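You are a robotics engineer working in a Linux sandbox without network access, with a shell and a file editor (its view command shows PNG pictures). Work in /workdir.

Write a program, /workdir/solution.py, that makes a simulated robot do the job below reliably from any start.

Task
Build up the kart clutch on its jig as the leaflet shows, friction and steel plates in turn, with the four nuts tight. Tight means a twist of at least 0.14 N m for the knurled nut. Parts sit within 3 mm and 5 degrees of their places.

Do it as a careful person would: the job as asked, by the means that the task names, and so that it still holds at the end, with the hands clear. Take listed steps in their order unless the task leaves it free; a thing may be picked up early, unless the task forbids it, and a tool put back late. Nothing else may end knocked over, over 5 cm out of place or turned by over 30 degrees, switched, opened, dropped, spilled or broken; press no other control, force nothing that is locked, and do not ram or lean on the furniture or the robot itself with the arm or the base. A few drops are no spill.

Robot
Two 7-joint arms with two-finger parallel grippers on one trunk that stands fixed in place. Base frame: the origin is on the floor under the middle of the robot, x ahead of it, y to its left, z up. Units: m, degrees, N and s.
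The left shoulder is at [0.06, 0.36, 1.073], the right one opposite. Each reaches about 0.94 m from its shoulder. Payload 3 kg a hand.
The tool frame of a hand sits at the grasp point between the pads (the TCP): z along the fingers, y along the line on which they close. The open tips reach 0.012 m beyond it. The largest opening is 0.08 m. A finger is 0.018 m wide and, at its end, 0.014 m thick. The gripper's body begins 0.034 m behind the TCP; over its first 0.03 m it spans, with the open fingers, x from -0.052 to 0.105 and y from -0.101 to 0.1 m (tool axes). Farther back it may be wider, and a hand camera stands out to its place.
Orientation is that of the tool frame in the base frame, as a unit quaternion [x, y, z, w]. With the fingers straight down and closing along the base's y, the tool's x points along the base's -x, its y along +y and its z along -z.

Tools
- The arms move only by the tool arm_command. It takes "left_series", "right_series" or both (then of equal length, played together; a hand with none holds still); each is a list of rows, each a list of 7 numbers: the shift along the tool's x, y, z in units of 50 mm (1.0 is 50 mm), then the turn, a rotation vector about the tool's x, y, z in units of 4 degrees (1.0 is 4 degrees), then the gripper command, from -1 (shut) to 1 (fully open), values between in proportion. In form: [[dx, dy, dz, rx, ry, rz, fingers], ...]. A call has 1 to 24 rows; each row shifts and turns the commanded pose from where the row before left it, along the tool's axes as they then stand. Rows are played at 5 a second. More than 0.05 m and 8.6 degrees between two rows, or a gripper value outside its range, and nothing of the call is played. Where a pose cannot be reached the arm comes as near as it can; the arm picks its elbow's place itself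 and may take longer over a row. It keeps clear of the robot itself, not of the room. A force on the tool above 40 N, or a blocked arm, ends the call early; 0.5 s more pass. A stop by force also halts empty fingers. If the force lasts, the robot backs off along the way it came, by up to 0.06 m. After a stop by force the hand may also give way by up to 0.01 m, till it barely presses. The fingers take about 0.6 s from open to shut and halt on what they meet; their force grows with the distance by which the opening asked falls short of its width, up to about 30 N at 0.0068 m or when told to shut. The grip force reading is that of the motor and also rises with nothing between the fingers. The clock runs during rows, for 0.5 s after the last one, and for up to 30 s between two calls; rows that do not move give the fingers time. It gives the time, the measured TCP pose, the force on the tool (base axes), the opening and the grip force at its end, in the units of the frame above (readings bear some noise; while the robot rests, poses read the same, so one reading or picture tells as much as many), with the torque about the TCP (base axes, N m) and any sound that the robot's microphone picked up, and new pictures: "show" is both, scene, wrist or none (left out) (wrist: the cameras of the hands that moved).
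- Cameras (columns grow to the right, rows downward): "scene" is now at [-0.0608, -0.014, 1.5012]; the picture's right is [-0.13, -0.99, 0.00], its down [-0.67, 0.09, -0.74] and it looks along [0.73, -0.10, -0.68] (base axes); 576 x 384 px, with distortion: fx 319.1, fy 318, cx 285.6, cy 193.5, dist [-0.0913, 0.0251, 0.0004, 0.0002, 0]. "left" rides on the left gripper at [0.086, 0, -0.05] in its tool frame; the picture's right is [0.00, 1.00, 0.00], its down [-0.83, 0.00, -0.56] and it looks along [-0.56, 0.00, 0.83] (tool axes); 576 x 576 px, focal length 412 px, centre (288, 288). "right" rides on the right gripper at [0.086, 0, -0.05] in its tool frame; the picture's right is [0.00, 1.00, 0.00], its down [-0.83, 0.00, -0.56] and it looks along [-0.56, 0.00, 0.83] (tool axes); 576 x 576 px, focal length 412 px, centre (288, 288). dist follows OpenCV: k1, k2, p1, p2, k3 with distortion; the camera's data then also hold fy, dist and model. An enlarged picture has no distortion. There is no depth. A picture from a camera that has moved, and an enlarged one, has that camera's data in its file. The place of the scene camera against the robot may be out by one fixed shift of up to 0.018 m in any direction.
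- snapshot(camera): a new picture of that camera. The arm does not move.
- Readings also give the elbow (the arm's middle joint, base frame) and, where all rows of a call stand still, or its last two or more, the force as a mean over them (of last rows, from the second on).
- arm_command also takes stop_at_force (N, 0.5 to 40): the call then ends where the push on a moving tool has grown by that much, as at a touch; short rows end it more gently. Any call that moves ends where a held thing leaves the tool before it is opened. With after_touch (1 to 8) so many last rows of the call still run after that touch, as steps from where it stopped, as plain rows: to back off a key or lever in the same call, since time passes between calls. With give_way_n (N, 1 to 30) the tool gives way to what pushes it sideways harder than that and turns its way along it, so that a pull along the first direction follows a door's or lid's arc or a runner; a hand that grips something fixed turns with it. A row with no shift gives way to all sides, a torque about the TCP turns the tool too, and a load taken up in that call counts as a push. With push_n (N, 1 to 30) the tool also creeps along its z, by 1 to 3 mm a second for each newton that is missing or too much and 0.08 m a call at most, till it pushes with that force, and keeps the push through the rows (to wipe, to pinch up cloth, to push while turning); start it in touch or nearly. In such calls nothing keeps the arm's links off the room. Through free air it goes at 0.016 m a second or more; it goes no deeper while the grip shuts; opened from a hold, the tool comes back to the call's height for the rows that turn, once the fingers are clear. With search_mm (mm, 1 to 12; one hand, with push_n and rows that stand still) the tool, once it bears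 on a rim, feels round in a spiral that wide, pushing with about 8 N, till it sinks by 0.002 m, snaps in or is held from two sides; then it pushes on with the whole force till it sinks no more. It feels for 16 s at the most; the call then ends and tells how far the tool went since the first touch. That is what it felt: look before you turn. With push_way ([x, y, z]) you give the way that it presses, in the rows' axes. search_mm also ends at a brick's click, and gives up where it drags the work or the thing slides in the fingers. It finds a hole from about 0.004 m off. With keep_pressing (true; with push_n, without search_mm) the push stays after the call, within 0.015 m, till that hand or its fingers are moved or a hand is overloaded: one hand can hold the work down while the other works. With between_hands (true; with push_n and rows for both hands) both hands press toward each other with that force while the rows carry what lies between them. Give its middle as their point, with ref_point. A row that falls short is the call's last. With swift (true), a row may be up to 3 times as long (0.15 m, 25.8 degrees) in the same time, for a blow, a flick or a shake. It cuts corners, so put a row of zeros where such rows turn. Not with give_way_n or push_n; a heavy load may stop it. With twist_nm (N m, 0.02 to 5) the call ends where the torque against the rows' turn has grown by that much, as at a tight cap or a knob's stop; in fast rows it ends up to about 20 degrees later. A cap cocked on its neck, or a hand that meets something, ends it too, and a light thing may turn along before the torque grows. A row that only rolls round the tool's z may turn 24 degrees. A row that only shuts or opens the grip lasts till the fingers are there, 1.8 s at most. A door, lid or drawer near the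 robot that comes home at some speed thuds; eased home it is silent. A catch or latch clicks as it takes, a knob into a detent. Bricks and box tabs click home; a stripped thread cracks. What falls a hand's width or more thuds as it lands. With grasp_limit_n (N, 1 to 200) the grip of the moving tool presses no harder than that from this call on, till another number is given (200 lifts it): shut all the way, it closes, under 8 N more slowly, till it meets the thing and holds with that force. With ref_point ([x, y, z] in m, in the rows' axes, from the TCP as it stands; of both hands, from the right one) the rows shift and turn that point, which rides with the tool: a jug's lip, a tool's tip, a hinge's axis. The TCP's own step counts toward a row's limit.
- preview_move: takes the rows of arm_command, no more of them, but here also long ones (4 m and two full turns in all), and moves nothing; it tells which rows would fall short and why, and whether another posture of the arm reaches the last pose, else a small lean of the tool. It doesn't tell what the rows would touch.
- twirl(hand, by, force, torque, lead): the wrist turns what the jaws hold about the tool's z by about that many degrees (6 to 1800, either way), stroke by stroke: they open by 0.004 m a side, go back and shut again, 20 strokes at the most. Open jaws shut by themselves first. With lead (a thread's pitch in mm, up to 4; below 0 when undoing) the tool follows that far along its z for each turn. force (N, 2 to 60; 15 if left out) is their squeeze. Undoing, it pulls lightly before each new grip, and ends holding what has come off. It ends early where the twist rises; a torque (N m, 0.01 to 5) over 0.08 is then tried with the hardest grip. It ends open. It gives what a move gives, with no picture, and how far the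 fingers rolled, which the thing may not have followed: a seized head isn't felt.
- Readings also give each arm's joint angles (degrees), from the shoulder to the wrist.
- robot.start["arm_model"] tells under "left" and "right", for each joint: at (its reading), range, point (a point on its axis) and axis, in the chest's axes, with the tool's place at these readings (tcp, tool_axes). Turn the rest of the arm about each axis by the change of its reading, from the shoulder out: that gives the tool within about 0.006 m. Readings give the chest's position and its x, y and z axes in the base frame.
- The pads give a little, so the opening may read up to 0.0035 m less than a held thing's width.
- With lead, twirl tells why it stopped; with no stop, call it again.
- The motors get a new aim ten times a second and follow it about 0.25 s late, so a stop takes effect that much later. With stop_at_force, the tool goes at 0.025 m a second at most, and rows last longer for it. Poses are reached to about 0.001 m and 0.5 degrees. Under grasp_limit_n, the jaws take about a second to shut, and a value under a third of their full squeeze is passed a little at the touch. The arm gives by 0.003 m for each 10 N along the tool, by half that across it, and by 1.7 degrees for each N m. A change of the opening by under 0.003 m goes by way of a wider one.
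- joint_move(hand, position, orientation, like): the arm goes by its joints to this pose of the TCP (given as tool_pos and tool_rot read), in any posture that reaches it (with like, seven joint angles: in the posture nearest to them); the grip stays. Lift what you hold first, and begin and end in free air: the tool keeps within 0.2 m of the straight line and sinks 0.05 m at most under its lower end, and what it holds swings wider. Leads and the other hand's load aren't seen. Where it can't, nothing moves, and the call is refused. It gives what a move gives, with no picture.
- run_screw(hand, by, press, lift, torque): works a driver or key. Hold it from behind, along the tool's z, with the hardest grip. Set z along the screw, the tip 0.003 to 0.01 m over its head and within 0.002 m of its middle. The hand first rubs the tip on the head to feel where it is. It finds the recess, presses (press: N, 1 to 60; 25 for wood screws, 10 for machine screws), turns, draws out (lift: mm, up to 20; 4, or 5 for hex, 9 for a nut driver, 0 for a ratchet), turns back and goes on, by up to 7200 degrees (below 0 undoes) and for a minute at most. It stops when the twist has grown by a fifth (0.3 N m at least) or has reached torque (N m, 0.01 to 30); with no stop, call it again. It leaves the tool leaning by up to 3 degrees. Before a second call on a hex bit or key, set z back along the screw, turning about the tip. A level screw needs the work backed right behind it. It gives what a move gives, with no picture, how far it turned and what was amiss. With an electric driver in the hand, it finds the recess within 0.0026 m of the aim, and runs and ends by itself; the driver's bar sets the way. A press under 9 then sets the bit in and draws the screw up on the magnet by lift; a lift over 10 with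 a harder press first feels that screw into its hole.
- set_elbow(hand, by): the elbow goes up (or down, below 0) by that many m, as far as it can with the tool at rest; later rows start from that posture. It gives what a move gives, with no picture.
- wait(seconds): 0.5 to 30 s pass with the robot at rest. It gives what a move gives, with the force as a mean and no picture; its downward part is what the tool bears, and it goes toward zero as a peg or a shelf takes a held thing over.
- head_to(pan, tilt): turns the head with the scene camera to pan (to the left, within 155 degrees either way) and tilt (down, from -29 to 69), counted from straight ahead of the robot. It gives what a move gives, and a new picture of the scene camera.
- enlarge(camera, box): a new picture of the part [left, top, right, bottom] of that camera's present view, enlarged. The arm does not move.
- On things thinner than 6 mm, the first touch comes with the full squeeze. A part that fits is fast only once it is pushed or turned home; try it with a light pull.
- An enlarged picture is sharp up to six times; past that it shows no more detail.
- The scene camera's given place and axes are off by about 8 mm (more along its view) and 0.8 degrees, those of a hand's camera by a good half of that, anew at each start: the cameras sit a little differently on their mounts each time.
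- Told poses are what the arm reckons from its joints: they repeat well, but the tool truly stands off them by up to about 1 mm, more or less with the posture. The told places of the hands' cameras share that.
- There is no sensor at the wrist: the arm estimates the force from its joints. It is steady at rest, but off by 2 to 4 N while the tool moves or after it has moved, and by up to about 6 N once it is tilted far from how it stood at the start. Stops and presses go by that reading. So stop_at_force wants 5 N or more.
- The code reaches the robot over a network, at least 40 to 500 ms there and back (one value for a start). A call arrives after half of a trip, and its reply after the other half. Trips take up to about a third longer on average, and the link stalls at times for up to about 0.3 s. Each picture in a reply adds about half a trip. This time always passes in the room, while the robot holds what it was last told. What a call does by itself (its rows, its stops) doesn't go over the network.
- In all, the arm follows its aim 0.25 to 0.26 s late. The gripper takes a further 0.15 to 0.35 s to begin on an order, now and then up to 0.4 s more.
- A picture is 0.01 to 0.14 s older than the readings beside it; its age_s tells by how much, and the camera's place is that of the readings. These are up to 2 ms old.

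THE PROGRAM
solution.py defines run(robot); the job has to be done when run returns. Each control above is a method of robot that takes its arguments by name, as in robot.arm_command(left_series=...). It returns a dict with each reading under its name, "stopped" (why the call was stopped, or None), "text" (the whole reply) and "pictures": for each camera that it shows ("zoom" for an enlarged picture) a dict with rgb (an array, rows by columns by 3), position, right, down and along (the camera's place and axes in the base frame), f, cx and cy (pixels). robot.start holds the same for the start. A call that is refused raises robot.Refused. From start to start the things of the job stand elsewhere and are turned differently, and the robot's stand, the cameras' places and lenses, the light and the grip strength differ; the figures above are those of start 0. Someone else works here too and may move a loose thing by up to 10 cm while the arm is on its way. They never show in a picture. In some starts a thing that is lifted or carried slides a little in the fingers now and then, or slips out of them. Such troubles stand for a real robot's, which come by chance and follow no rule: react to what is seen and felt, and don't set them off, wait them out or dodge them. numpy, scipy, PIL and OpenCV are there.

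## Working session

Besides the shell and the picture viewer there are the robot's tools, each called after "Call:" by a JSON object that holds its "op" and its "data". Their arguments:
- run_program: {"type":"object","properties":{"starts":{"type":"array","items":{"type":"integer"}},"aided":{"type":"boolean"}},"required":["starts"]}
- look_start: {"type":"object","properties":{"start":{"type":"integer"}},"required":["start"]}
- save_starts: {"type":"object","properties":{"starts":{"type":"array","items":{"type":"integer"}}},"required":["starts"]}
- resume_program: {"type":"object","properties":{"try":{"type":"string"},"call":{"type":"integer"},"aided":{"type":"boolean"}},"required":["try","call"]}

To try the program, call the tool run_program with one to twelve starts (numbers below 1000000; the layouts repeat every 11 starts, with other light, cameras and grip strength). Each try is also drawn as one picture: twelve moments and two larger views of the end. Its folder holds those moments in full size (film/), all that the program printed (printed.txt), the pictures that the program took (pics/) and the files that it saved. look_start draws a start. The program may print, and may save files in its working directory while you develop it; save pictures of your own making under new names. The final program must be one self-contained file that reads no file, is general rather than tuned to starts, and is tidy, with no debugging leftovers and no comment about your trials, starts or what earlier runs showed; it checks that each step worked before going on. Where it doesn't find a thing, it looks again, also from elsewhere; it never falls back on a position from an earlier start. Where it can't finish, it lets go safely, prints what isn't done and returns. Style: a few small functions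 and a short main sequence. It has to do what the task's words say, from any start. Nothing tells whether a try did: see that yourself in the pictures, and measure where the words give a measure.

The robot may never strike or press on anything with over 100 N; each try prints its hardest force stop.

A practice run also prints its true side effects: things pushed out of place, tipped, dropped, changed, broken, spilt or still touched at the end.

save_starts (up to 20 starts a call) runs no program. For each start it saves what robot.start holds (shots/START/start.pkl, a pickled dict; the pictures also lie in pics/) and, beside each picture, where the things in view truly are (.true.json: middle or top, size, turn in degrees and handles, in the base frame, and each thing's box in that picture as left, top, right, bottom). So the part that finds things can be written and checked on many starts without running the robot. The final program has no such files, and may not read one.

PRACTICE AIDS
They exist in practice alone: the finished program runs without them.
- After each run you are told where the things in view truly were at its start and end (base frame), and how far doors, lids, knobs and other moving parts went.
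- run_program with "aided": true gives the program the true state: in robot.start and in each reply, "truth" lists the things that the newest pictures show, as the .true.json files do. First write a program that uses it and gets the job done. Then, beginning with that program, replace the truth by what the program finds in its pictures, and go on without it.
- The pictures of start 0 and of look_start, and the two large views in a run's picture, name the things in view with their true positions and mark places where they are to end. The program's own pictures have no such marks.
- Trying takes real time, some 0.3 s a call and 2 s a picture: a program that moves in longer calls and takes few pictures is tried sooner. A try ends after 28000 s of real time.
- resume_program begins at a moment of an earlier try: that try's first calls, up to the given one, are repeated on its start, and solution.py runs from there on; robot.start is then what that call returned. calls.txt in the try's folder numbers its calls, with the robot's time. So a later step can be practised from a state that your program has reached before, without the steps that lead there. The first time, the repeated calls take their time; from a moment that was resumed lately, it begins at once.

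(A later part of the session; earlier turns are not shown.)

```bash
cd /workdir && ls -la . src dev && wc -l src/*.py dev/*.py && cat src/a_geometry.py src/b_shapes.py
```

```text
.:
total 100
drwxr-xr-x 10 agent agent  4096 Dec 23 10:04 .
drwxr-xr-x 22 root  root   4096 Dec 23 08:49 ..
drwxr-xr-x  2 agent agent  4096 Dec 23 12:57 __pycache__
drwxr-xr-x  2 agent agent  4096 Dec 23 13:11 dev
drwxr-xr-x  2 agent agent  4096 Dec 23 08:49 pics
drwxr-xr-x 20 agent agent  4096 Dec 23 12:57 runs
drwxr-xr-x 13 agent agent  4096 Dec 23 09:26 shots
-rw-r--r--  1 agent agent 58452 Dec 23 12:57 solution.py
drwxr-xr-x  2 agent agent  4096 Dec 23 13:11 src
drwxr-xr-x  3 agent agent  4096 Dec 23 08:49 start0
drwxr-xr-x  2 agent agent  4096 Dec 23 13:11 tmp

dev:
total 52
drwxr-xr-x  2 agent agent 4096 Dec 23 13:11 .
drwxr-xr-x 10 agent agent 4096 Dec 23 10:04 ..
-rw-r--r--  1 agent agent 2146 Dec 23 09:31 base0.py
-rw-r--r--  1 agent agent 3877 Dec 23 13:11 head.py
-rw-r--r--  1 agent agent  486 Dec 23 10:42 ks.py
-rw-r--r--  1 agent agent 1210 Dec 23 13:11 lib.py
-rw-r--r--  1 agent agent 3209 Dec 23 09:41 meas.py
-rwxr-xr-x  1 agent agent  313 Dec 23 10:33 mk.sh
-rw-r--r--  1 agent agent 1964 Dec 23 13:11 plans.py
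-rw-r--r--  1 agent agent  698 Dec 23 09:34 show.py
-rw-r--r--  1 agent agent  788 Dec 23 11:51 t0.py
-rw-r--r--  1 agent agent 2074 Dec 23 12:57 t1.py
-rw-r--r--  1 agent agent  219 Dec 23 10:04 t_survey.py

src:
total 76
drwxr-xr-x  2 agent agent  4096 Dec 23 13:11 .
drwxr-xr-x 10 agent agent  4096 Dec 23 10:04 ..
-rw-r--r--  1 agent agent  2522 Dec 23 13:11 a_geometry.py
-rw-r--r--  1 agent agent  7169 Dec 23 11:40 b_shapes.py
-rw-r--r--  1 agent agent 15185 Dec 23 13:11 c_vision.py
-rw-r--r--  1 agent agent  7014 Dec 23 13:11 d_arm.py
-rw-r--r--  1 agent agent  7400 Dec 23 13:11 e_bench.py
-rw-r--r--  1 agent agent  9288 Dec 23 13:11 f_handling.py
-rw-r--r--  1 agent agent  2767 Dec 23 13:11 g_nuts.py
-rw-r--r--  1 agent agent  4639 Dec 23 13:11 h_main.py
   97 src/a_geometry.py
  130 src/b_shapes.py
  280 src/c_vision.py
  143 src/d_arm.py
  132 src/e_bench.py
  196 src/f_handling.py
   64 src/g_nuts.py
  102 src/h_main.py
   43 dev/base0.py
   65 dev/head.py
    8 dev/ks.py
   21 dev/lib.py
   52 dev/meas.py
   31 dev/plans.py
   12 dev/show.py
   16 dev/t0.py
   39 dev/t1.py
    4 dev/t_survey.py
 1435 total
"""Builds up the kart clutch on its jig, part by part, in the order of the leaflet.

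The hand cameras are first calibrated on the jig's label. Each part is then found by fitting a
model of its edges to the pictures: on the bench, in the fingers and at last in its seat.
Lengths are in mm and angles in degrees. Poses are 4 x 4 matrices in the robot's base frame.
"""
import itertools
from dataclasses import dataclass, field

import cv2
import numpy as np
from scipy.optimize import least_squares
from scipy.spatial.transform import Rotation


class Setback(Exception):
    """A step did not work out."""


class Missing(Setback):
    """A step cannot be done, however often it is tried."""


# ---------------------------------------------------------------- geometry

def pose(at=(0, 0, 0), turn=(0, 0, 0)):
    """The pose at a point, turned by a rotation vector."""
    matrix = np.eye(4)
    matrix[:3, :3] = Rotation.from_rotvec(np.array(turn, float), degrees=True).as_matrix()
    matrix[:3, 3] = at
    return matrix


def level(at, yaw=0.0):
    return pose(at, (0, 0, yaw))


def shifted(frame, by):
    return pose(by) @ frame


def raised(frame, by):
    return shifted(frame, (0, 0, by))


def nudged(frame, change):
    """A pose shifted by change[:3] and turned about its own origin by change[3:], in base axes."""
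    return pose(frame[:3, 3] + change[:3], change[3:]) @ shifted(frame, -frame[:3, 3])


def carry(frame, points):
    """Points given in a frame, in the axes of its parent."""
    return np.asarray(points, float) @ frame[:3, :3].T + frame[:3, 3]


def inverse(frame):
    return np.linalg.inv(frame)


def turn_of(frame):
    return Rotation.from_matrix(frame[:3, :3]).as_rotvec(degrees=True)


def yaw_of(frame):
    return np.degrees(np.arctan2(frame[1, 0] - frame[0, 1], frame[0, 0] + frame[1, 1]))


def tilt_of(frame):
    return np.degrees(np.arccos(np.clip(frame[2, 2], -1, 1)))


def bearing_of(vector):
    return np.degrees(np.arctan2(vector[1], vector[0]))


def heading(angle):
    return np.array([np.cos(np.radians(angle)), np.sin(np.radians(angle)), 0.0])


def wrap(angle, period=360.0):
    return (angle + period / 2) % period - period / 2


def apart(a, b):
    """The level distance between two poses."""
    return np.linalg.norm(a[:2, 3] - b[:2, 3])


def grid(*axes):
    return np.stack(np.meshgrid(*axes, indexing="ij"), -1).reshape(-1, len(axes))


def span(half, step):
    count = int(np.ceil(half / step - 1e-9))
    return np.arange(-count, count + 1) * step


# ---------------------------------------------------------------- the parts

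def ring(radius, z, at=(0, 0), count=None):
    """Points of a level circle, each with its tangent."""
    angle = np.linspace(0, 2 * np.pi, count or int(np.clip(3 * radius, 24, 96)), endpoint=False)
    cos, sin, zero = np.cos(angle), np.sin(angle), 0 * angle
    return np.stack([at[0] + radius * cos, at[1] + radius * sin, z + zero, -sin, cos, zero], 1)


def outline(corners, count=3):
    """Points along the straight lines from corner to corner, each with its tangent."""
    corners, share = np.array(corners, float), (np.arange(count)[:, None] + 1) / (count + 1)
    return np.vstack([np.hstack([a + share * (b - a), np.tile((b - a) / np.linalg.norm(b - a), (count, 1))])
                      for a, b in zip(corners, corners[1:])])


def around(edges, count, first=0.0):
    """Edges repeated at equal angles round the z axis."""
    turns = [level((0, 0, 0), first + 360 * k / count) for k in range(count)]
    return np.vstack([np.hstack([carry(turn, edges[:, :3]), carry(turn, edges[:, 3:])]) for turn in turns])


def tube(inner, outer, bottom, top, at=(0, 0)):
    """The signed distance from an upright tube, as a function of points."""
    def distance(points):
        radius = np.hypot(points[..., 0] - at[0], points[..., 1] - at[1])
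        across = np.maximum(radius - outer, inner - radius if inner else -np.inf)
        return np.maximum(across, np.maximum(bottom - points[..., 2], points[..., 2] - top))
    return distance


def block(low, high):
    """The signed distance from a box, as a function of points."""
    low, high = np.array(low, float), np.array(high, float)
    return lambda points: np.maximum(low - points, points - high).max(-1)


@dataclass(eq=False)
class Shape:
    """A kind of part, with the origin in the middle of its underside."""
    name: str
    radius: float
    height: float
    edges: list
    solids: list
    rods: list = field(default_factory=list)  # upright cylinders whose sides show: x, y, radius, bottom, top
    period: float = 0.0                       # the turn after which it looks the same; 0 if round
    stand: float = 0.0                        # how far over the bench it is laid out
    colour: str = "grey"
    face: tuple = (0, 0)                      # radius and height of a circle that shows this colour

    def distance(self, points):
        return np.min([solid(points) for solid in self.solids], 0)


@dataclass(eq=False)
class Thing:
    shape: Shape
    pose: np.ndarray
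    score: float = 1.0

    def distance(self, points):
        return self.shape.distance(carry(inverse(self.pose), points))


def square(half, z, count=5):
    return around(outline([(half, -half, z), (half, half, z)], count), 4)


POSTS = [tuple(27.5 * heading(45 + 90 * k)[:2]) for k in range(4)]
LABEL = np.array([[-6.6, -45, 0], [-6.6, 45, 0], [6.6, -45, 0], [6.6, 45, 0]])
LABEL_ON_JIG = np.array([-59.0, 0, 10.5])

JIG = Shape("jig", 100, 53.5,
            [ring(20.7, 22), ring(21.7, 21), square(4.0, 53.4), square(5.8, 50.8)],
            [block((-70, -70, 0), (70, 70, 10)), tube(0, 21.5, 10, 22), tube(0, 7.8, 22, 43), tube(0, 4, 43, 53)],
            rods=[(0, 0, 8, 24, 41)], period=90)
SLEEVE = Shape("bronze sleeve", 12.5, 18,
               [ring(9.4, 18), ring(11.75, 18), ring(8.7, 17.3), ring(12.45, 17.3), ring(12.45, 0.7)],
               [tube(8.9, 12.3, 0, 17.4)], rods=[(0, 0, 12.45, 2, 16)], colour="yellow", face=(10.6, 18))
BASKET = Shape("clutch basket", 63, 47,
               [ring(13.2, 15.3), ring(61.6, 15), ring(61.6, 9.5),
                around(outline([(59.2, -14.1, 47), (60.9, 0, 47), (59.2, 14.1, 47)], 4), 8, 22.5),
                around(outline([(56.8, -13.6, 47), (58.4, 0, 47), (56.8, 13.6, 47)], 4), 8, 22.5),
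                around(outline([(54.7, -14.5, 42), (54.7, -14.5, 16), (56.6, 0, 15.3), (54.7, 14.5, 16),
                                (54.7, 14.5, 42)], 3), 8, 22.5)],
               [tube(13.3, 61.2, 0, 15), tube(57, 61, 15, 46.5)], period=45, face=(35, 15.3))
WASHER = Shape("thrust washer", 18, 3,
               [ring(9.4, 3), ring(17.3, 3), ring(8.7, 2.3), ring(17.95, 2.3), ring(8.7, 0.5), ring(17.95, 0.5)],
               [tube(8.9, 17.7, 0.7, 2.4)], stand=9, face=(13.4, 3))
HUB = Shape("clutch hub", 54, 60,
            [ring(54, 4), ring(54, 0), ring(13, 18), ring(32.2, 17.4), square(6.15, 18),
             around(outline([(35, -7.2, 18), (36.7, -7.6, 18), (37.7, 0, 18), (36.7, 7.6, 18), (35, 7.2, 18)], 2), 8)]
            + [ring(2.2, 60, at, 12) for at in POSTS],
            [tube(0, 53.7, 0, 3.8), tube(32.4, 36.5, 0, 17.5), tube(8, 12.8, 0, 17.8)]
            + [tube(0, 4.8, 0, 43, at) for at in POSTS] + [tube(0, 2.8, 0, 59.5, at) for at in POSTS],
            rods=[(*at, 5, 20, 42) for at in POSTS] + [(*at, 3, 47, 58) for at in POSTS], period=90, face=(46, 4))
FRICTION = Shape("friction plate", 61, 3.4,
                 [ring(40.2, 2.8), ring(41, 3.2), ring(54.3, 3.2),
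                  around(outline([(55, -6.1, 2.8), (60.5, -6.1, 2.8), (60.5, 6.1, 2.8), (55, 6.1, 2.8)]), 8),
                  around(outline([(42, -1.2, 3.2), (53, -1.2, 3.2)]), 16),
                  around(outline([(42, 1.2, 3.2), (53, 1.2, 3.2)]), 16)],
                 [tube(40.4, 54.6, 0, 2.7)], period=45, stand=12, colour="brown", face=(47.5, 3.2))
STEEL = Shape("steel plate", 54, 2.2,
              [ring(54, 2.2), around(outline([(38.3, -8.8, 2.2), (39.3, 0, 2.2), (38.3, 8.8, 2.2)]), 8),
               around(outline([(39, -3.6, 2.2), (35, -3.6, 2.2), (35, 3.6, 2.2), (39, 3.6, 2.2)], 4), 8, 22.5)],
              [tube(39.5, 53.8, 0, 2.1)], period=45, stand=12, face=(47, 2.2))
PUSHER = Shape("pusher", 11, 20,
               [ring(10.95, 12), ring(10.95, 8), ring(4.0, 20), ring(4.8, 19.2), ring(4.8, 12)],
               [tube(0, 10.7, 8, 11.8), tube(0, 4.6, 0, 19.3)], rods=[(0, 0, 4.8, 13, 19)], stand=8, face=(8, 12))
BEARING = Shape("release bearing", 13, 8,
                [ring(5.8, 8), ring(8.1, 8), ring(10.3, 8), ring(12.3, 8), ring(5.05, 7.3)],
                [tube(5.3, 12.7, 0, 7.4)], face=(9.2, 8))
PRESSURE = Shape("pressure plate", 54, 16,
                 [ring(54, 5), ring(54, 0), ring(8.6, 16), ring(7.8, 15.2), ring(16.2, 16), ring(17, 15.2)]
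                 + [ring(5.6, 5, at) for at in POSTS],
                 [tube(17, 53.7, 0, 4.8), tube(8, 16.8, 0, 15.3)], period=90, stand=12, colour="red", face=(44, 5))
SPRING = Shape("clutch spring", 8.5, 28,
               [ring(6.6, 28), ring(7.9, 28), ring(5.9, 27.3), ring(8.4, 27.3), ring(8.4, 0.8)],
               [tube(6.2, 8.2, 0, 27.3)], colour="blue", face=(7.2, 28))
NUT = Shape("knurled nut", 11, 11,
            [ring(2.9, 11), ring(10.65, 11, count=48), ring(10.65, 0, count=48)],
            [tube(3.1, 10.3, 0, 10.8)], rods=[(0, 0, 10.9, 1, 10)], colour="yellow", face=(6.8, 11))
RAILS = Shape("rails", 80, 12, [], [block((-75, y - 4, 0), (75, y + 4, 12)) for y in (-30, 30)])
STAND = Shape("stand", 25, 16, [], [tube(0, 25, 0, 16)])

KIT = {SLEEVE: 1, BASKET: 1, WASHER: 1, HUB: 1, FRICTION: 3, STEEL: 2, PUSHER: 1, BEARING: 1,
       PRESSURE: 1, SPRING: 4, NUT: 4}
```

```bash
cd /workdir && cat src/c_vision.py src/d_arm.py
```

```text
# ---------------------------------------------------------------- seeing

class View:
    """A picture with the pose of its camera. `blind` lists what may hide things in it."""
    BINS = 12

    def __init__(self, picture, mount=np.eye(4), blind=()):
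        self.told = np.eye(4)
        self.told[:3] = np.column_stack([picture["right"], picture["down"], picture["along"],
                                         1000 * np.array(picture["position"])])
        self.camera = self.told @ mount
        self.rgb, self.focal, self.blind = picture["rgb"], picture["f"], list(blind)
        self.centre = np.array([picture["cx"], picture["cy"]]) - 0.5
        smooth = cv2.GaussianBlur(np.sqrt(self.rgb.astype(np.float32) + 5), (0, 0), 1.0)
        self.slope = [cv2.Sobel(smooth, -1, dx, 1 - dx) / 8 for dx in (1, 0)]
        self.grain = 4 * np.median(np.sqrt((self.slope[0] ** 2 + self.slope[1] ** 2).sum(-1))) + 0.02
        self._maps = {}

    @property
    def eye(self):
        return self.camera[:3, 3]

    def project(self, points):
        local = (points - self.eye) @ self.camera[:3, :3]
        return local[..., :2] / np.maximum(local[..., 2:], 1) * self.focal + self.centre

    def on_level(self, pixels, z):
        """Where the rays through pixels meet the level z."""
        plane = (np.asarray(pixels, float) - self.centre) / self.focal
        rays = np.concatenate([plane, np.ones_like(plane[..., :1])], -1) @ self.camera[:3, :3].T
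        return self.eye + rays * (z - self.eye[2]) / np.minimum(rays[..., 2:], -1e-3)

    def inside(self, pixels):
        return ((pixels > 3) & (pixels < np.array(self.rgb.shape[1::-1]) - 4)).all(-1)

    def scale(self, point):
        """Pixels to the mm at a point."""
        return self.focal / max((point - self.eye) @ self.camera[:3, 2], 1)

    def across(self, pixels, normals):
        """How clearly an edge runs through each pixel, square to its normal: 0 to 1."""
        dx, dy = (sample(slope, pixels) for slope in self.slope)
        nx, ny = normals[..., :1], normals[..., 1:]
        clear = np.linalg.norm(dx * nx + dy * ny, axis=-1) - 0.7 * np.linalg.norm(dx * ny - dy * nx, axis=-1)
        clear = np.maximum(clear, 0)
        return clear / (clear + self.grain)

    def edge_maps(self, slack):
        """For each direction, how clear an edge there is within `slack` pixels."""
        slack = int(round(slack))
        if slack not in self._maps:
            if 0 not in self._maps:
                dx, dy = self.slope
                xx, xy, yy = (dx * dx).sum(-1), (dx * dy).sum(-1), (dy * dy).sum(-1)
                maps = []
                for cos, sin, _ in (heading(180 * k / self.BINS).astype(np.float32) for k in range(self.BINS)):
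                    power = np.clip(cos * cos * xx + 2 * cos * sin * xy + sin * sin * yy, 0, xx + yy)
                    clear = np.maximum(np.sqrt(power) - 1.5 * np.sqrt(xx + yy - power), 0)
                    maps.append(clear / (clear + np.float32(self.grain)))
                self._maps[0] = np.array(maps)
            disc = cv2.getStructuringElement(cv2.MORPH_ELLIPSE, (2 * slack + 1,) * 2)
            self._maps[slack] = np.array([cv2.blur(cv2.dilate(m, disc), (slack + 1 | 1,) * 2) for m in self._maps[0]])
        return self._maps[slack]


def sample(image, pixels):
    rows = pixels.reshape(len(pixels), -1, 2).astype(np.float32)
    values = cv2.remap(image, rows[..., 0], rows[..., 1], cv2.INTER_LINEAR)
    return values.reshape(pixels.shape[:-1] + image.shape[2:])


def edges_in_view(view, shape, where):
    """The edge points of a part at a pose that nothing hides, in the part's own frame."""
    eye, edges = carry(inverse(where), view.eye), list(shape.edges)
    for x, y, radius, bottom, top in shape.rods:
        offset = eye[:2] - (x, y)
        graze = np.degrees(np.arccos(radius / max(np.linalg.norm(offset), radius)))
        for side in (-1, 1):
            foot = np.array([x, y, 0]) + radius * heading(bearing_of(offset) + side * graze)
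            edges.append(outline([foot + (0, 0, bottom), foot + (0, 0, top)], 8))
    edges = np.vstack(edges)
    way = eye - edges[:, :3]
    way /= np.linalg.norm(way, axis=1, keepdims=True)
    rays = edges[:, None, :3] + way[:, None] * np.r_[1:12:1.0, 12:90:2.0, 90:170:6.0][:, None]
    hidden = (shape.distance(rays) < 0).any(1)
    for thing in view.blind:
        hidden |= (thing.distance(carry(where, rays)) < 0).any(1)
    return edges[~hidden]


def trace(view, edges, where):
    """The pixels of edge points and the normals of the edges in the picture."""
    pixels = view.project(carry(where, edges[:, :3]))
    way = view.project(carry(where, edges[:, :3] + 0.1 * edges[:, 3:])) - pixels
    return pixels, way[:, ::-1] * (1, -1) / (np.linalg.norm(way, axis=1, keepdims=True) + 1e-9)


def match(view, edges, where, shifts, step):
    """How well the edges show with the part at `where` moved by each of the shifts."""
    maps = view.edge_maps(0.6 * step * view.scale(where[:3, 3]))
    normals = trace(view, edges, where)[1]
    bins = np.round(np.arctan2(normals[:, 1], normals[:, 0]) / np.pi * view.BINS).astype(int) % view.BINS
    pixels = view.project(carry(where, edges[:, :3]) + shifts[:, None])
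    seen = view.inside(pixels)
    column, row = np.moveaxis(np.where(seen[..., None], pixels + 0.5, 0).astype(int), -1, 0)
    return (maps[bins, row, column] * seen).sum(1) / np.maximum(seen.sum(1), 0.6 * len(edges))


def search(view, shape, guess, reach, step, turns=((0, 0, 0),)):
    """The best pose on a grid of shifts within `reach` (x, y, z) and of turns about the guess."""
    shifts = grid(*(span(half, step) for half in reach))
    best, best_score = guess, -1
    for turn in turns:
        start = nudged(guess, np.r_[0, 0, 0, turn])
        edges = edges_in_view(view, shape, start)
        if len(edges) > 10:
            scores = match(view, edges[::1 + len(edges) // 300], start, shifts, step)
            if scores.max() > best_score:
                best, best_score = shifted(start, shifts[scores.argmax()]), scores.max()
    return best


def edge_offsets(view, edges, where, reach):
    """For each edge point: its normal, how far along that the nearest edge lies, and how clear it is."""
    pixels, normals = trace(view, edges, where)
    steps = span(reach + 1, 0.5)
    clear = view.across(pixels[:, None] + steps[:, None] * normals[:, None], normals[:, None])
    left, middle, right = clear[:, :-2], clear[:, 1:-1], clear[:, 2:]
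    peaks = middle * (middle >= left) * (middle > right) * np.exp(-0.5 * (steps[1:-1] / (0.7 * reach)) ** 2)
    pick = np.arange(len(edges)), peaks.argmax(1)
    fine = 0.25 * (left[pick] - right[pick]) / np.minimum(left[pick] - 2 * middle[pick] + right[pick], -1e-6)
    weight = middle[pick] * (peaks[pick] > 0) * view.inside(pixels)
    return normals, steps[1:-1][pick[1]] + np.clip(fine, -0.5, 0.5), weight


def refine(views, shape, where, give, prior=None, start=0.8):
    """Fits a pose to the edges in the views. `give` is how far each of its six numbers may leave the prior."""
    prior = where if prior is None else prior
    stiffness = np.diag(1 / np.maximum(give, 1e-3) ** 2)
    for reach in start * np.array([1, 0.7, 0.5, 0.35, 0.3, 0.3]):
        off = np.r_[where[:3, 3] - prior[:3, 3], turn_of(where @ inverse(prior))]
        normal, right = stiffness.copy(), -stiffness @ off
        for view in views:
            edges, scale = edges_in_view(view, shape, where), view.scale(where[:3, 3])
            if len(edges) < 10:
                continue
            pixel_reach = max(reach * scale, 1.5)
            normals, offsets, weight = edge_offsets(view, edges, where, pixel_reach)
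            here = view.project(carry(where, edges[:, :3]))
            slopes = np.stack([((view.project(carry(nudged(where, 0.01 * unit), edges[:, :3])) - here)
                                * normals).sum(1) / 0.01 for unit in np.eye(6)], 1)
            weight = weight ** 2 / (1 + (2 * offsets / pixel_reach) ** 2) ** 2 / max(0.3 * scale, 1) ** 2
            normal += slopes.T @ (slopes * weight[:, None])
            right += slopes.T @ (offsets * weight)
        where = nudged(where, np.linalg.solve(normal, right))
    return Thing(shape, where, np.mean([quality(view, shape, where) for view in views]))


def quality(view, shape, where):
    """How much better the part's edges show at this pose than they would by chance: about 0 to 1."""
    edges = edges_in_view(view, shape, where)
    if len(edges) < 10:
        return 0.0
    pixels, normals = trace(view, edges, where)
    seen, slack = view.inside(pixels), max(0.2 * view.scale(where[:3, 3]), 0.6)
    near = pixels[:, None] + np.linspace(-slack, slack, 5)[:, None] * normals[:, None]
    clear = view.across(near, normals[:, None]).max(1)
    return float((clear * seen).sum() / max(seen.sum(), 0.6 * len(edges)))


def colour_mask(rgb, colour):
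    red, green, blue = np.moveaxis(rgb.astype(np.float32) + 1, -1, 0)
    warm = (red > 1.25 * blue) & (red > 0.95 * green)
    bench = (2 * green > 1.12 * (red + blue)) & (green > red)
    return {"blue": (blue > 1.25 * red) & (blue > 1.1 * green), "red": red > 2.2 * green,
            "yellow": warm & (red < 2.0 * green) & (green > 1.3 * blue), "brown": warm & (red > 1.2 * green),
            "grey": (np.maximum(red, blue) < 1.45 * np.minimum(red, blue)) & ~bench, "bench": bench}[colour]


def colour_share(view, colour, places, circle):
    """How much of a circle (radius, height) round each of the places shows that colour."""
    pixels = view.project(np.reshape(places, (-1, 1, 3)) + ring(*circle, count=12)[:, :3])
    return (colour_mask(sample(view.rgb, pixels), colour) & view.inside(pixels)).mean(1)


def locate(view, shape, guess, reach):
    """The part standing level within `reach` of the guess, at any turn."""
    step = 0.06 * shape.radius ** 0.8 + 0.4
    turns = [(0, 0, yaw) for yaw in np.arange(0, shape.period or 1, 3.0)]
    found = search(view, shape, guess, (reach, reach, 0), step, turns[::len(turns) // 3 + 1])
    found = search(view, shape, found, (2 * step, 2 * step, 0), step / 2, turns)
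    return refine([view], shape, found, (9, 9, 0, 0, 0, 9 * bool(shape.period)), start=step)


def spot(view, shape, z):
    """The parts of one kind that may be standing at height z on the bench, anywhere in a picture."""
    step, found = 0.08 * shape.radius ** 0.8 + 0.8, []
    corners = view.on_level(grid([0, view.rgb.shape[1]], [0, view.rgb.shape[0]]), z)[:, :2]
    low, high = np.maximum(corners.min(0), view.eye[:2] - 520), np.minimum(corners.max(0), view.eye[:2] + 520)
    tile = grid(span(35, step), span(35, step), [0])
    for middle in grid(np.arange(low[0], high[0] + 35, 70), np.arange(low[1], high[1] + 35, 70), [z]):
        colour = colour_share(view, shape.colour, middle + tile, shape.face)
        places, colour = tile[colour > 0.45], colour[colour > 0.45]
        if len(places):
            on_bench = colour_share(view, "bench", middle + places, (shape.radius + 22, 0)) > 0.2
            edges = edges_in_view(view, shape, level(middle)) if on_bench.any() else []
            if len(edges) > 10:
                scores = match(view, edges[::1 + len(edges) // 90], level(middle), places[on_bench], step)
                scores *= 0.3 + colour[on_bench]
                found += [(scores[k], middle + places[on_bench][k]) for k in np.argsort(-scores)[:30]]
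    places = []
    for score, place in sorted(found, key=lambda entry: -entry[0]):
        if score > 0.35 and all(np.linalg.norm(place - other) > 1.3 * shape.radius for other in places):
            places.append(place)
    things = [locate(view, shape, level(place), 1.5 * step) for place in places[:KIT[shape] + 2]]
    for thing in things:
        thing.score *= 0.4 + 0.6 * colour_share(view, shape.colour, thing.pose[:3, 3], shape.face)[0]
    return things


def rails_under(view, plate):
    """The wooden rails on which a plate lies."""
    bars = grid(span(66, 2), (-30, 30), [0])
    frames = [level(plate.pose[:3, 3], yaw) for yaw in range(0, 180, 2)]
    bare = [colour_mask(sample(view.rgb, view.project(carry(frame, bars))), "bench").mean() for frame in frames]
    return Thing(RAILS, raised(frames[np.argmin(bare)], -RAILS.height))


def label_corners(view, z):
    """The corner pixels of the jig's yellow label, in the order of LABEL, and its rough pose; or None."""
    red, green, blue = np.moveaxis(view.rgb.astype(np.float32), -1, 0)
    mask = (green > 1.45 * blue + 8) & (red > 0.92 * green) & (red < 1.4 * green)
    for contour in cv2.findContours(mask.astype(np.uint8), cv2.RETR_EXTERNAL, cv2.CHAIN_APPROX_NONE)[0]:
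        if len(contour) < 60 or not view.inside(contour[:, 0]).all():
            continue
        box = cv2.minAreaRect(view.on_level(contour[:, 0], z)[:, :2].astype(np.float32))
        if abs(max(box[1]) - 90) < 12 and abs(min(box[1]) - 13.5) < 5:
            loop = np.c_[cv2.boxPoints(box), np.full(4, z)]
            long = max(np.diff(loop[:3], axis=0), key=np.linalg.norm)
            axes = level(loop.mean(0), wrap(bearing_of(long) - 90, 180))
            order = np.argsort((carry(inverse(axes), loop)[:, :2] > 0) @ (2, 1))
            return sharpen_corners(view, view.project(loop))[order], axes
    return None


def sharpen_corners(view, corners):
    """Moves the sides of a bright four-sided patch onto its edges."""
    bright = cv2.GaussianBlur(view.rgb[..., :2].astype(np.float32).sum(-1), (0, 0), 0.7)
    for reach in (5, 3, 2):
        sides, steps = [], span(reach, 0.25)
        for a, b in zip(corners, np.roll(corners, -1, 0)):
            inward = (b - a)[::-1] * (1, -1) / np.linalg.norm(b - a)
            inward *= np.sign((corners.mean(0) - a) @ inward)
            points = a + (b - a) * np.linspace(0.15, 0.85, 40)[:, None]
            rise = np.gradient(sample(bright, points[:, None] + steps[:, None] * inward), axis=1)
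            rise = np.maximum(rise - 0.5 * rise.max(1, keepdims=True), 0) + 1e-9
            points += (rise @ steps / rise.sum(1))[:, None] * inward
            dx, dy, x, y = cv2.fitLine(points.astype(np.float32), cv2.DIST_HUBER, 0.3, 0.01, 0.01).ravel().astype(float)
            sides.append(np.cross((x, y, 1), (x + dx, y + dy, 1)))
        crossings = np.cross(np.roll(sides, 1, 0), sides)
        corners = crossings[:, :2] / crossings[:, 2:]
    return corners


def solve_mount(sightings, label, doubt):
    """How the camera truly sits on its mount, the label's pose (known to `doubt` mm) and each sighting's misfit."""
    def misfit(x):
        corners, rows = carry(level(x[6:9], x[9]), LABEL), []
        for view, pixels in sightings:
            local = carry(inverse(view.told @ pose(x[:3], x[3:6])), corners)
            rows.append((local[:, :2] - (pixels - view.centre) / view.focal * local[:, 2:]).ravel())
        return np.array(rows)

    def cost(x):
        return np.r_[misfit(x).ravel() / 0.15, x[:3] / 5, x[3:6] / 0.8, (x[6:9] - label[:3, 3]) / doubt]

    x = least_squares(cost, np.r_[np.zeros(6), label[:3, 3], yaw_of(label)], loss="soft_l1").x
    return pose(x[:3], x[3:6]), level(x[6:9], x[9]), np.sqrt((misfit(x) ** 2).mean(1))


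# ---------------------------------------------------------------- the arms

DOWN = pose(turn=(0, 180, 0))
TIP = 12.0            # how far the fingertips reach beyond the TCP
FINGER = 14.0         # the thickness of a fingertip
STRETCH = 712.0       # the longest distance from shoulder to wrist that is asked of an arm


def tool_pose(at, yaw, lean=0.0):
    """Fingers down at `at`, with the camera looking along `yaw` and the fingers leaning that way."""
    return level(at, yaw) @ pose(turn=(0, -lean, 0)) @ DOWN


def hand_boxes(gap):
    """Fingers, body, camera and housing as boxes in the tool frame."""
    boxes = [((-21, -101, -64), (21, 101, -34)), ((-31, -101, -100), (31, 101, -64)),
             ((-53, -18, -75), (-25, 18, -34)), ((70, -16, -75), (105, 16, -36))]
    for side in (-1, 1):
        for half_width, inner, outer, back, front in ((9, 0, FINGER, -7, TIP), (10, 7, 20, -20, -7), (11, 7, 27, -34, -20)):
            near, far = sorted(side * (gap / 2 + np.array([inner, outer])))
            boxes.append(((-half_width, near, back), (half_width, far, front)))
    return boxes


def hand_points(gap):
    return np.vstack([grid(*(np.linspace(a, b, 2 + int((b - a) / 5)) for a, b in zip(low[:2], high[:2])), [high[2]])
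                      for low, high in hand_boxes(gap)])


class Arm:
    def __init__(self, robot, side):
        self.robot, self.side, self.reply = robot, side, robot.start
        self.sign = 1 if side == "left" else -1
        shoulder = robot.start["arm_model"][side]["point"][0]
        self.shoulder = 1000 * (np.array(shoulder) + robot.start["chest position"])
        whole = View(robot.start["pictures"][side])
        self.camera, self.focal, self.pixels = inverse(self.pose) @ whole.told, whole.focal, len(whole.rgb)
        self.mount = np.eye(4)
        self.asked_gap = 80.0

    def reading(self, name):
        return np.array(self.reply[f"{self.side}_{name}"], float)

    @property
    def pose(self):
        return pose(1000 * self.reading("tool_pos"), Rotation.from_quat(self.reading("tool_rot")).as_rotvec(degrees=True))

    @property
    def gap(self):
        return 1000 * float(self.reading("grip_width"))

    @property
    def force(self):
        return self.reading("wrist_force")

    def azimuth(self, point):
        return bearing_of(point - self.shoulder)

    def wrist_turn(self, tool):
        """The tool's yaw, counted from the middle of the range of the last joint."""
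        return wrap(yaw_of(tool @ DOWN) - self.azimuth(tool[:3, 3]) + 47 * self.sign)

    def slack(self, tool):
        """How much further the arm could stretch at this pose."""
        offset = carry(tool, (0, 0, -207)) - self.shoulder
        along = offset @ tool[:3, 2]
        return STRETCH - np.hypot(along, np.sqrt(offset @ offset - along ** 2) - 88)

    def reaches(self, tool):
        return self.slack(tool) >= 0 and abs(self.wrist_turn(tool)) < 150

    def path(self, goal, speed):
        """Poses from here to the goal, one for each row, with the wrist turning the way that it can."""
        ends = []
        for tool in (self.pose, goal):
            yaw = self.wrist_turn(tool) + self.azimuth(tool[:3, 3]) - 47 * self.sign
            ends.append(np.r_[tool[:3, 3], turn_of(tool @ DOWN @ level((0, 0, 0), -yaw))[:2], yaw])
        change = ends[1] - ends[0]
        rows = max(np.linalg.norm(change[:3]) / (speed / 5), np.linalg.norm(change[3:]) / min(7.8, speed / 12))
        steps = [0.4, 0.8] + [1.0] * int(np.ceil(rows - 2.4)) + [0.8, 0.4] if rows > 2 else [1.0] * int(rows + 1)
        stages = ends[0] + np.outer(np.r_[0, np.cumsum(steps)] / sum(steps), change)
        return [pose(s[:3], (*s[3:5], 0)) @ level((0, 0, 0), s[5]) @ DOWN for s in stages]

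    def play(self, poses, gaps=None, **options):
        """Goes through the poses, one for each row after the first. Tells whether a stop that was asked for came."""
        gaps = gaps or [self.asked_gap] * (len(poses) - 1)
        steps = [inverse(a) @ b for a, b in zip(poses, poses[1:])]
        rows = [[*(step[:3, 3] / 50).tolist(), *(turn_of(step) / 4).tolist(), gap / 40 - 1] for step, gap in zip(steps, gaps)]
        self.asked_gap = gaps[-1]
        for first in range(0, len(rows), 24):
            self.reply = self.robot.arm_command(**{f"{self.side}_series": rows[first:first + 24]}, **options)
            why = self.reply["stopped"]
            if why and ("left the tool" in why or not options.keys() - {"swift"}):
                raise Setback(f"the {self.side} arm was {why}")
            if why:
                return True
        return False

    def move(self, goal, speed=230.0, settle=0, **options):
        """Goes straight to the goal at `speed` mm/s. Tells whether a stop that was asked for came."""
        stopped = self.play(self.path(goal, speed) + [goal] * settle, **options)
        if not stopped and np.linalg.norm(self.pose[:3, 3] - goal[:3, 3]) > 15:
            raise Setback(f"the {self.side} arm fell short")
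        return stopped

    def feel(self, goal):
        """Goes gently toward the goal, as far as it can without pushing."""
        return self.move(goal, settle=2, stop_at_force=6)

    def line_up(self, goal):
        """Goes gently to the goal, and comes again from a little higher if the tool ends beside it."""
        for tries_left in (2, 1, 0):
            if self.feel(goal) or apart(self.pose, goal) < 0.7 or not tries_left:
                return
            note("line up", self.pose[:3, 3] - goal[:3, 3])
            self.move(raised(goal, 4), 60)

    def set_gap(self, gap):
        self.play([self.pose] * 2, [gap])

    def look(self, at=None, size=0.0, blind=()):
        """A picture of the hand's camera: the whole view, or one enlarged to `size` mm round a point."""
        fingers = Shape("fingers", 0, 0, [], [block(*box) for box in hand_boxes(self.gap)[4:]])
        if at is None:
            picture = self.robot.snapshot(camera=self.side)["pictures"][self.side]
        else:
            local = carry(inverse(self.pose @ self.camera @ self.mount), at)
            zoom, limit = self.focal / max(local[2], 30), self.pixels
            half = int(np.clip(zoom * size / 2, limit / 12, limit / 2))
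            u, v = np.clip(zoom * local[:2] + limit / 2, half, limit - half).astype(int).tolist()
            picture = self.robot.enlarge(camera=self.side, box=[u - half, v - half, u + half, v + half])["pictures"]["zoom"]
        return View(picture, self.mount, [Thing(fingers, self.pose), *blind])

    def viewpoint(self, at, yaw, lean, distance, aside=0.0):
        """A pose in reach that shows a point from at least that distance, `aside` degrees over the picture's middle."""
        turn = tool_pose((0, 0, 0), self.azimuth(at) + yaw, lean)
        for extra in range(0, 400, 10):
            tool = shifted(turn, at - carry(turn @ self.camera @ pose(turn=(aside, 0, 0)), (0, 0, distance + extra)))
            if self.reaches(tool):
                return tool
        return None
```

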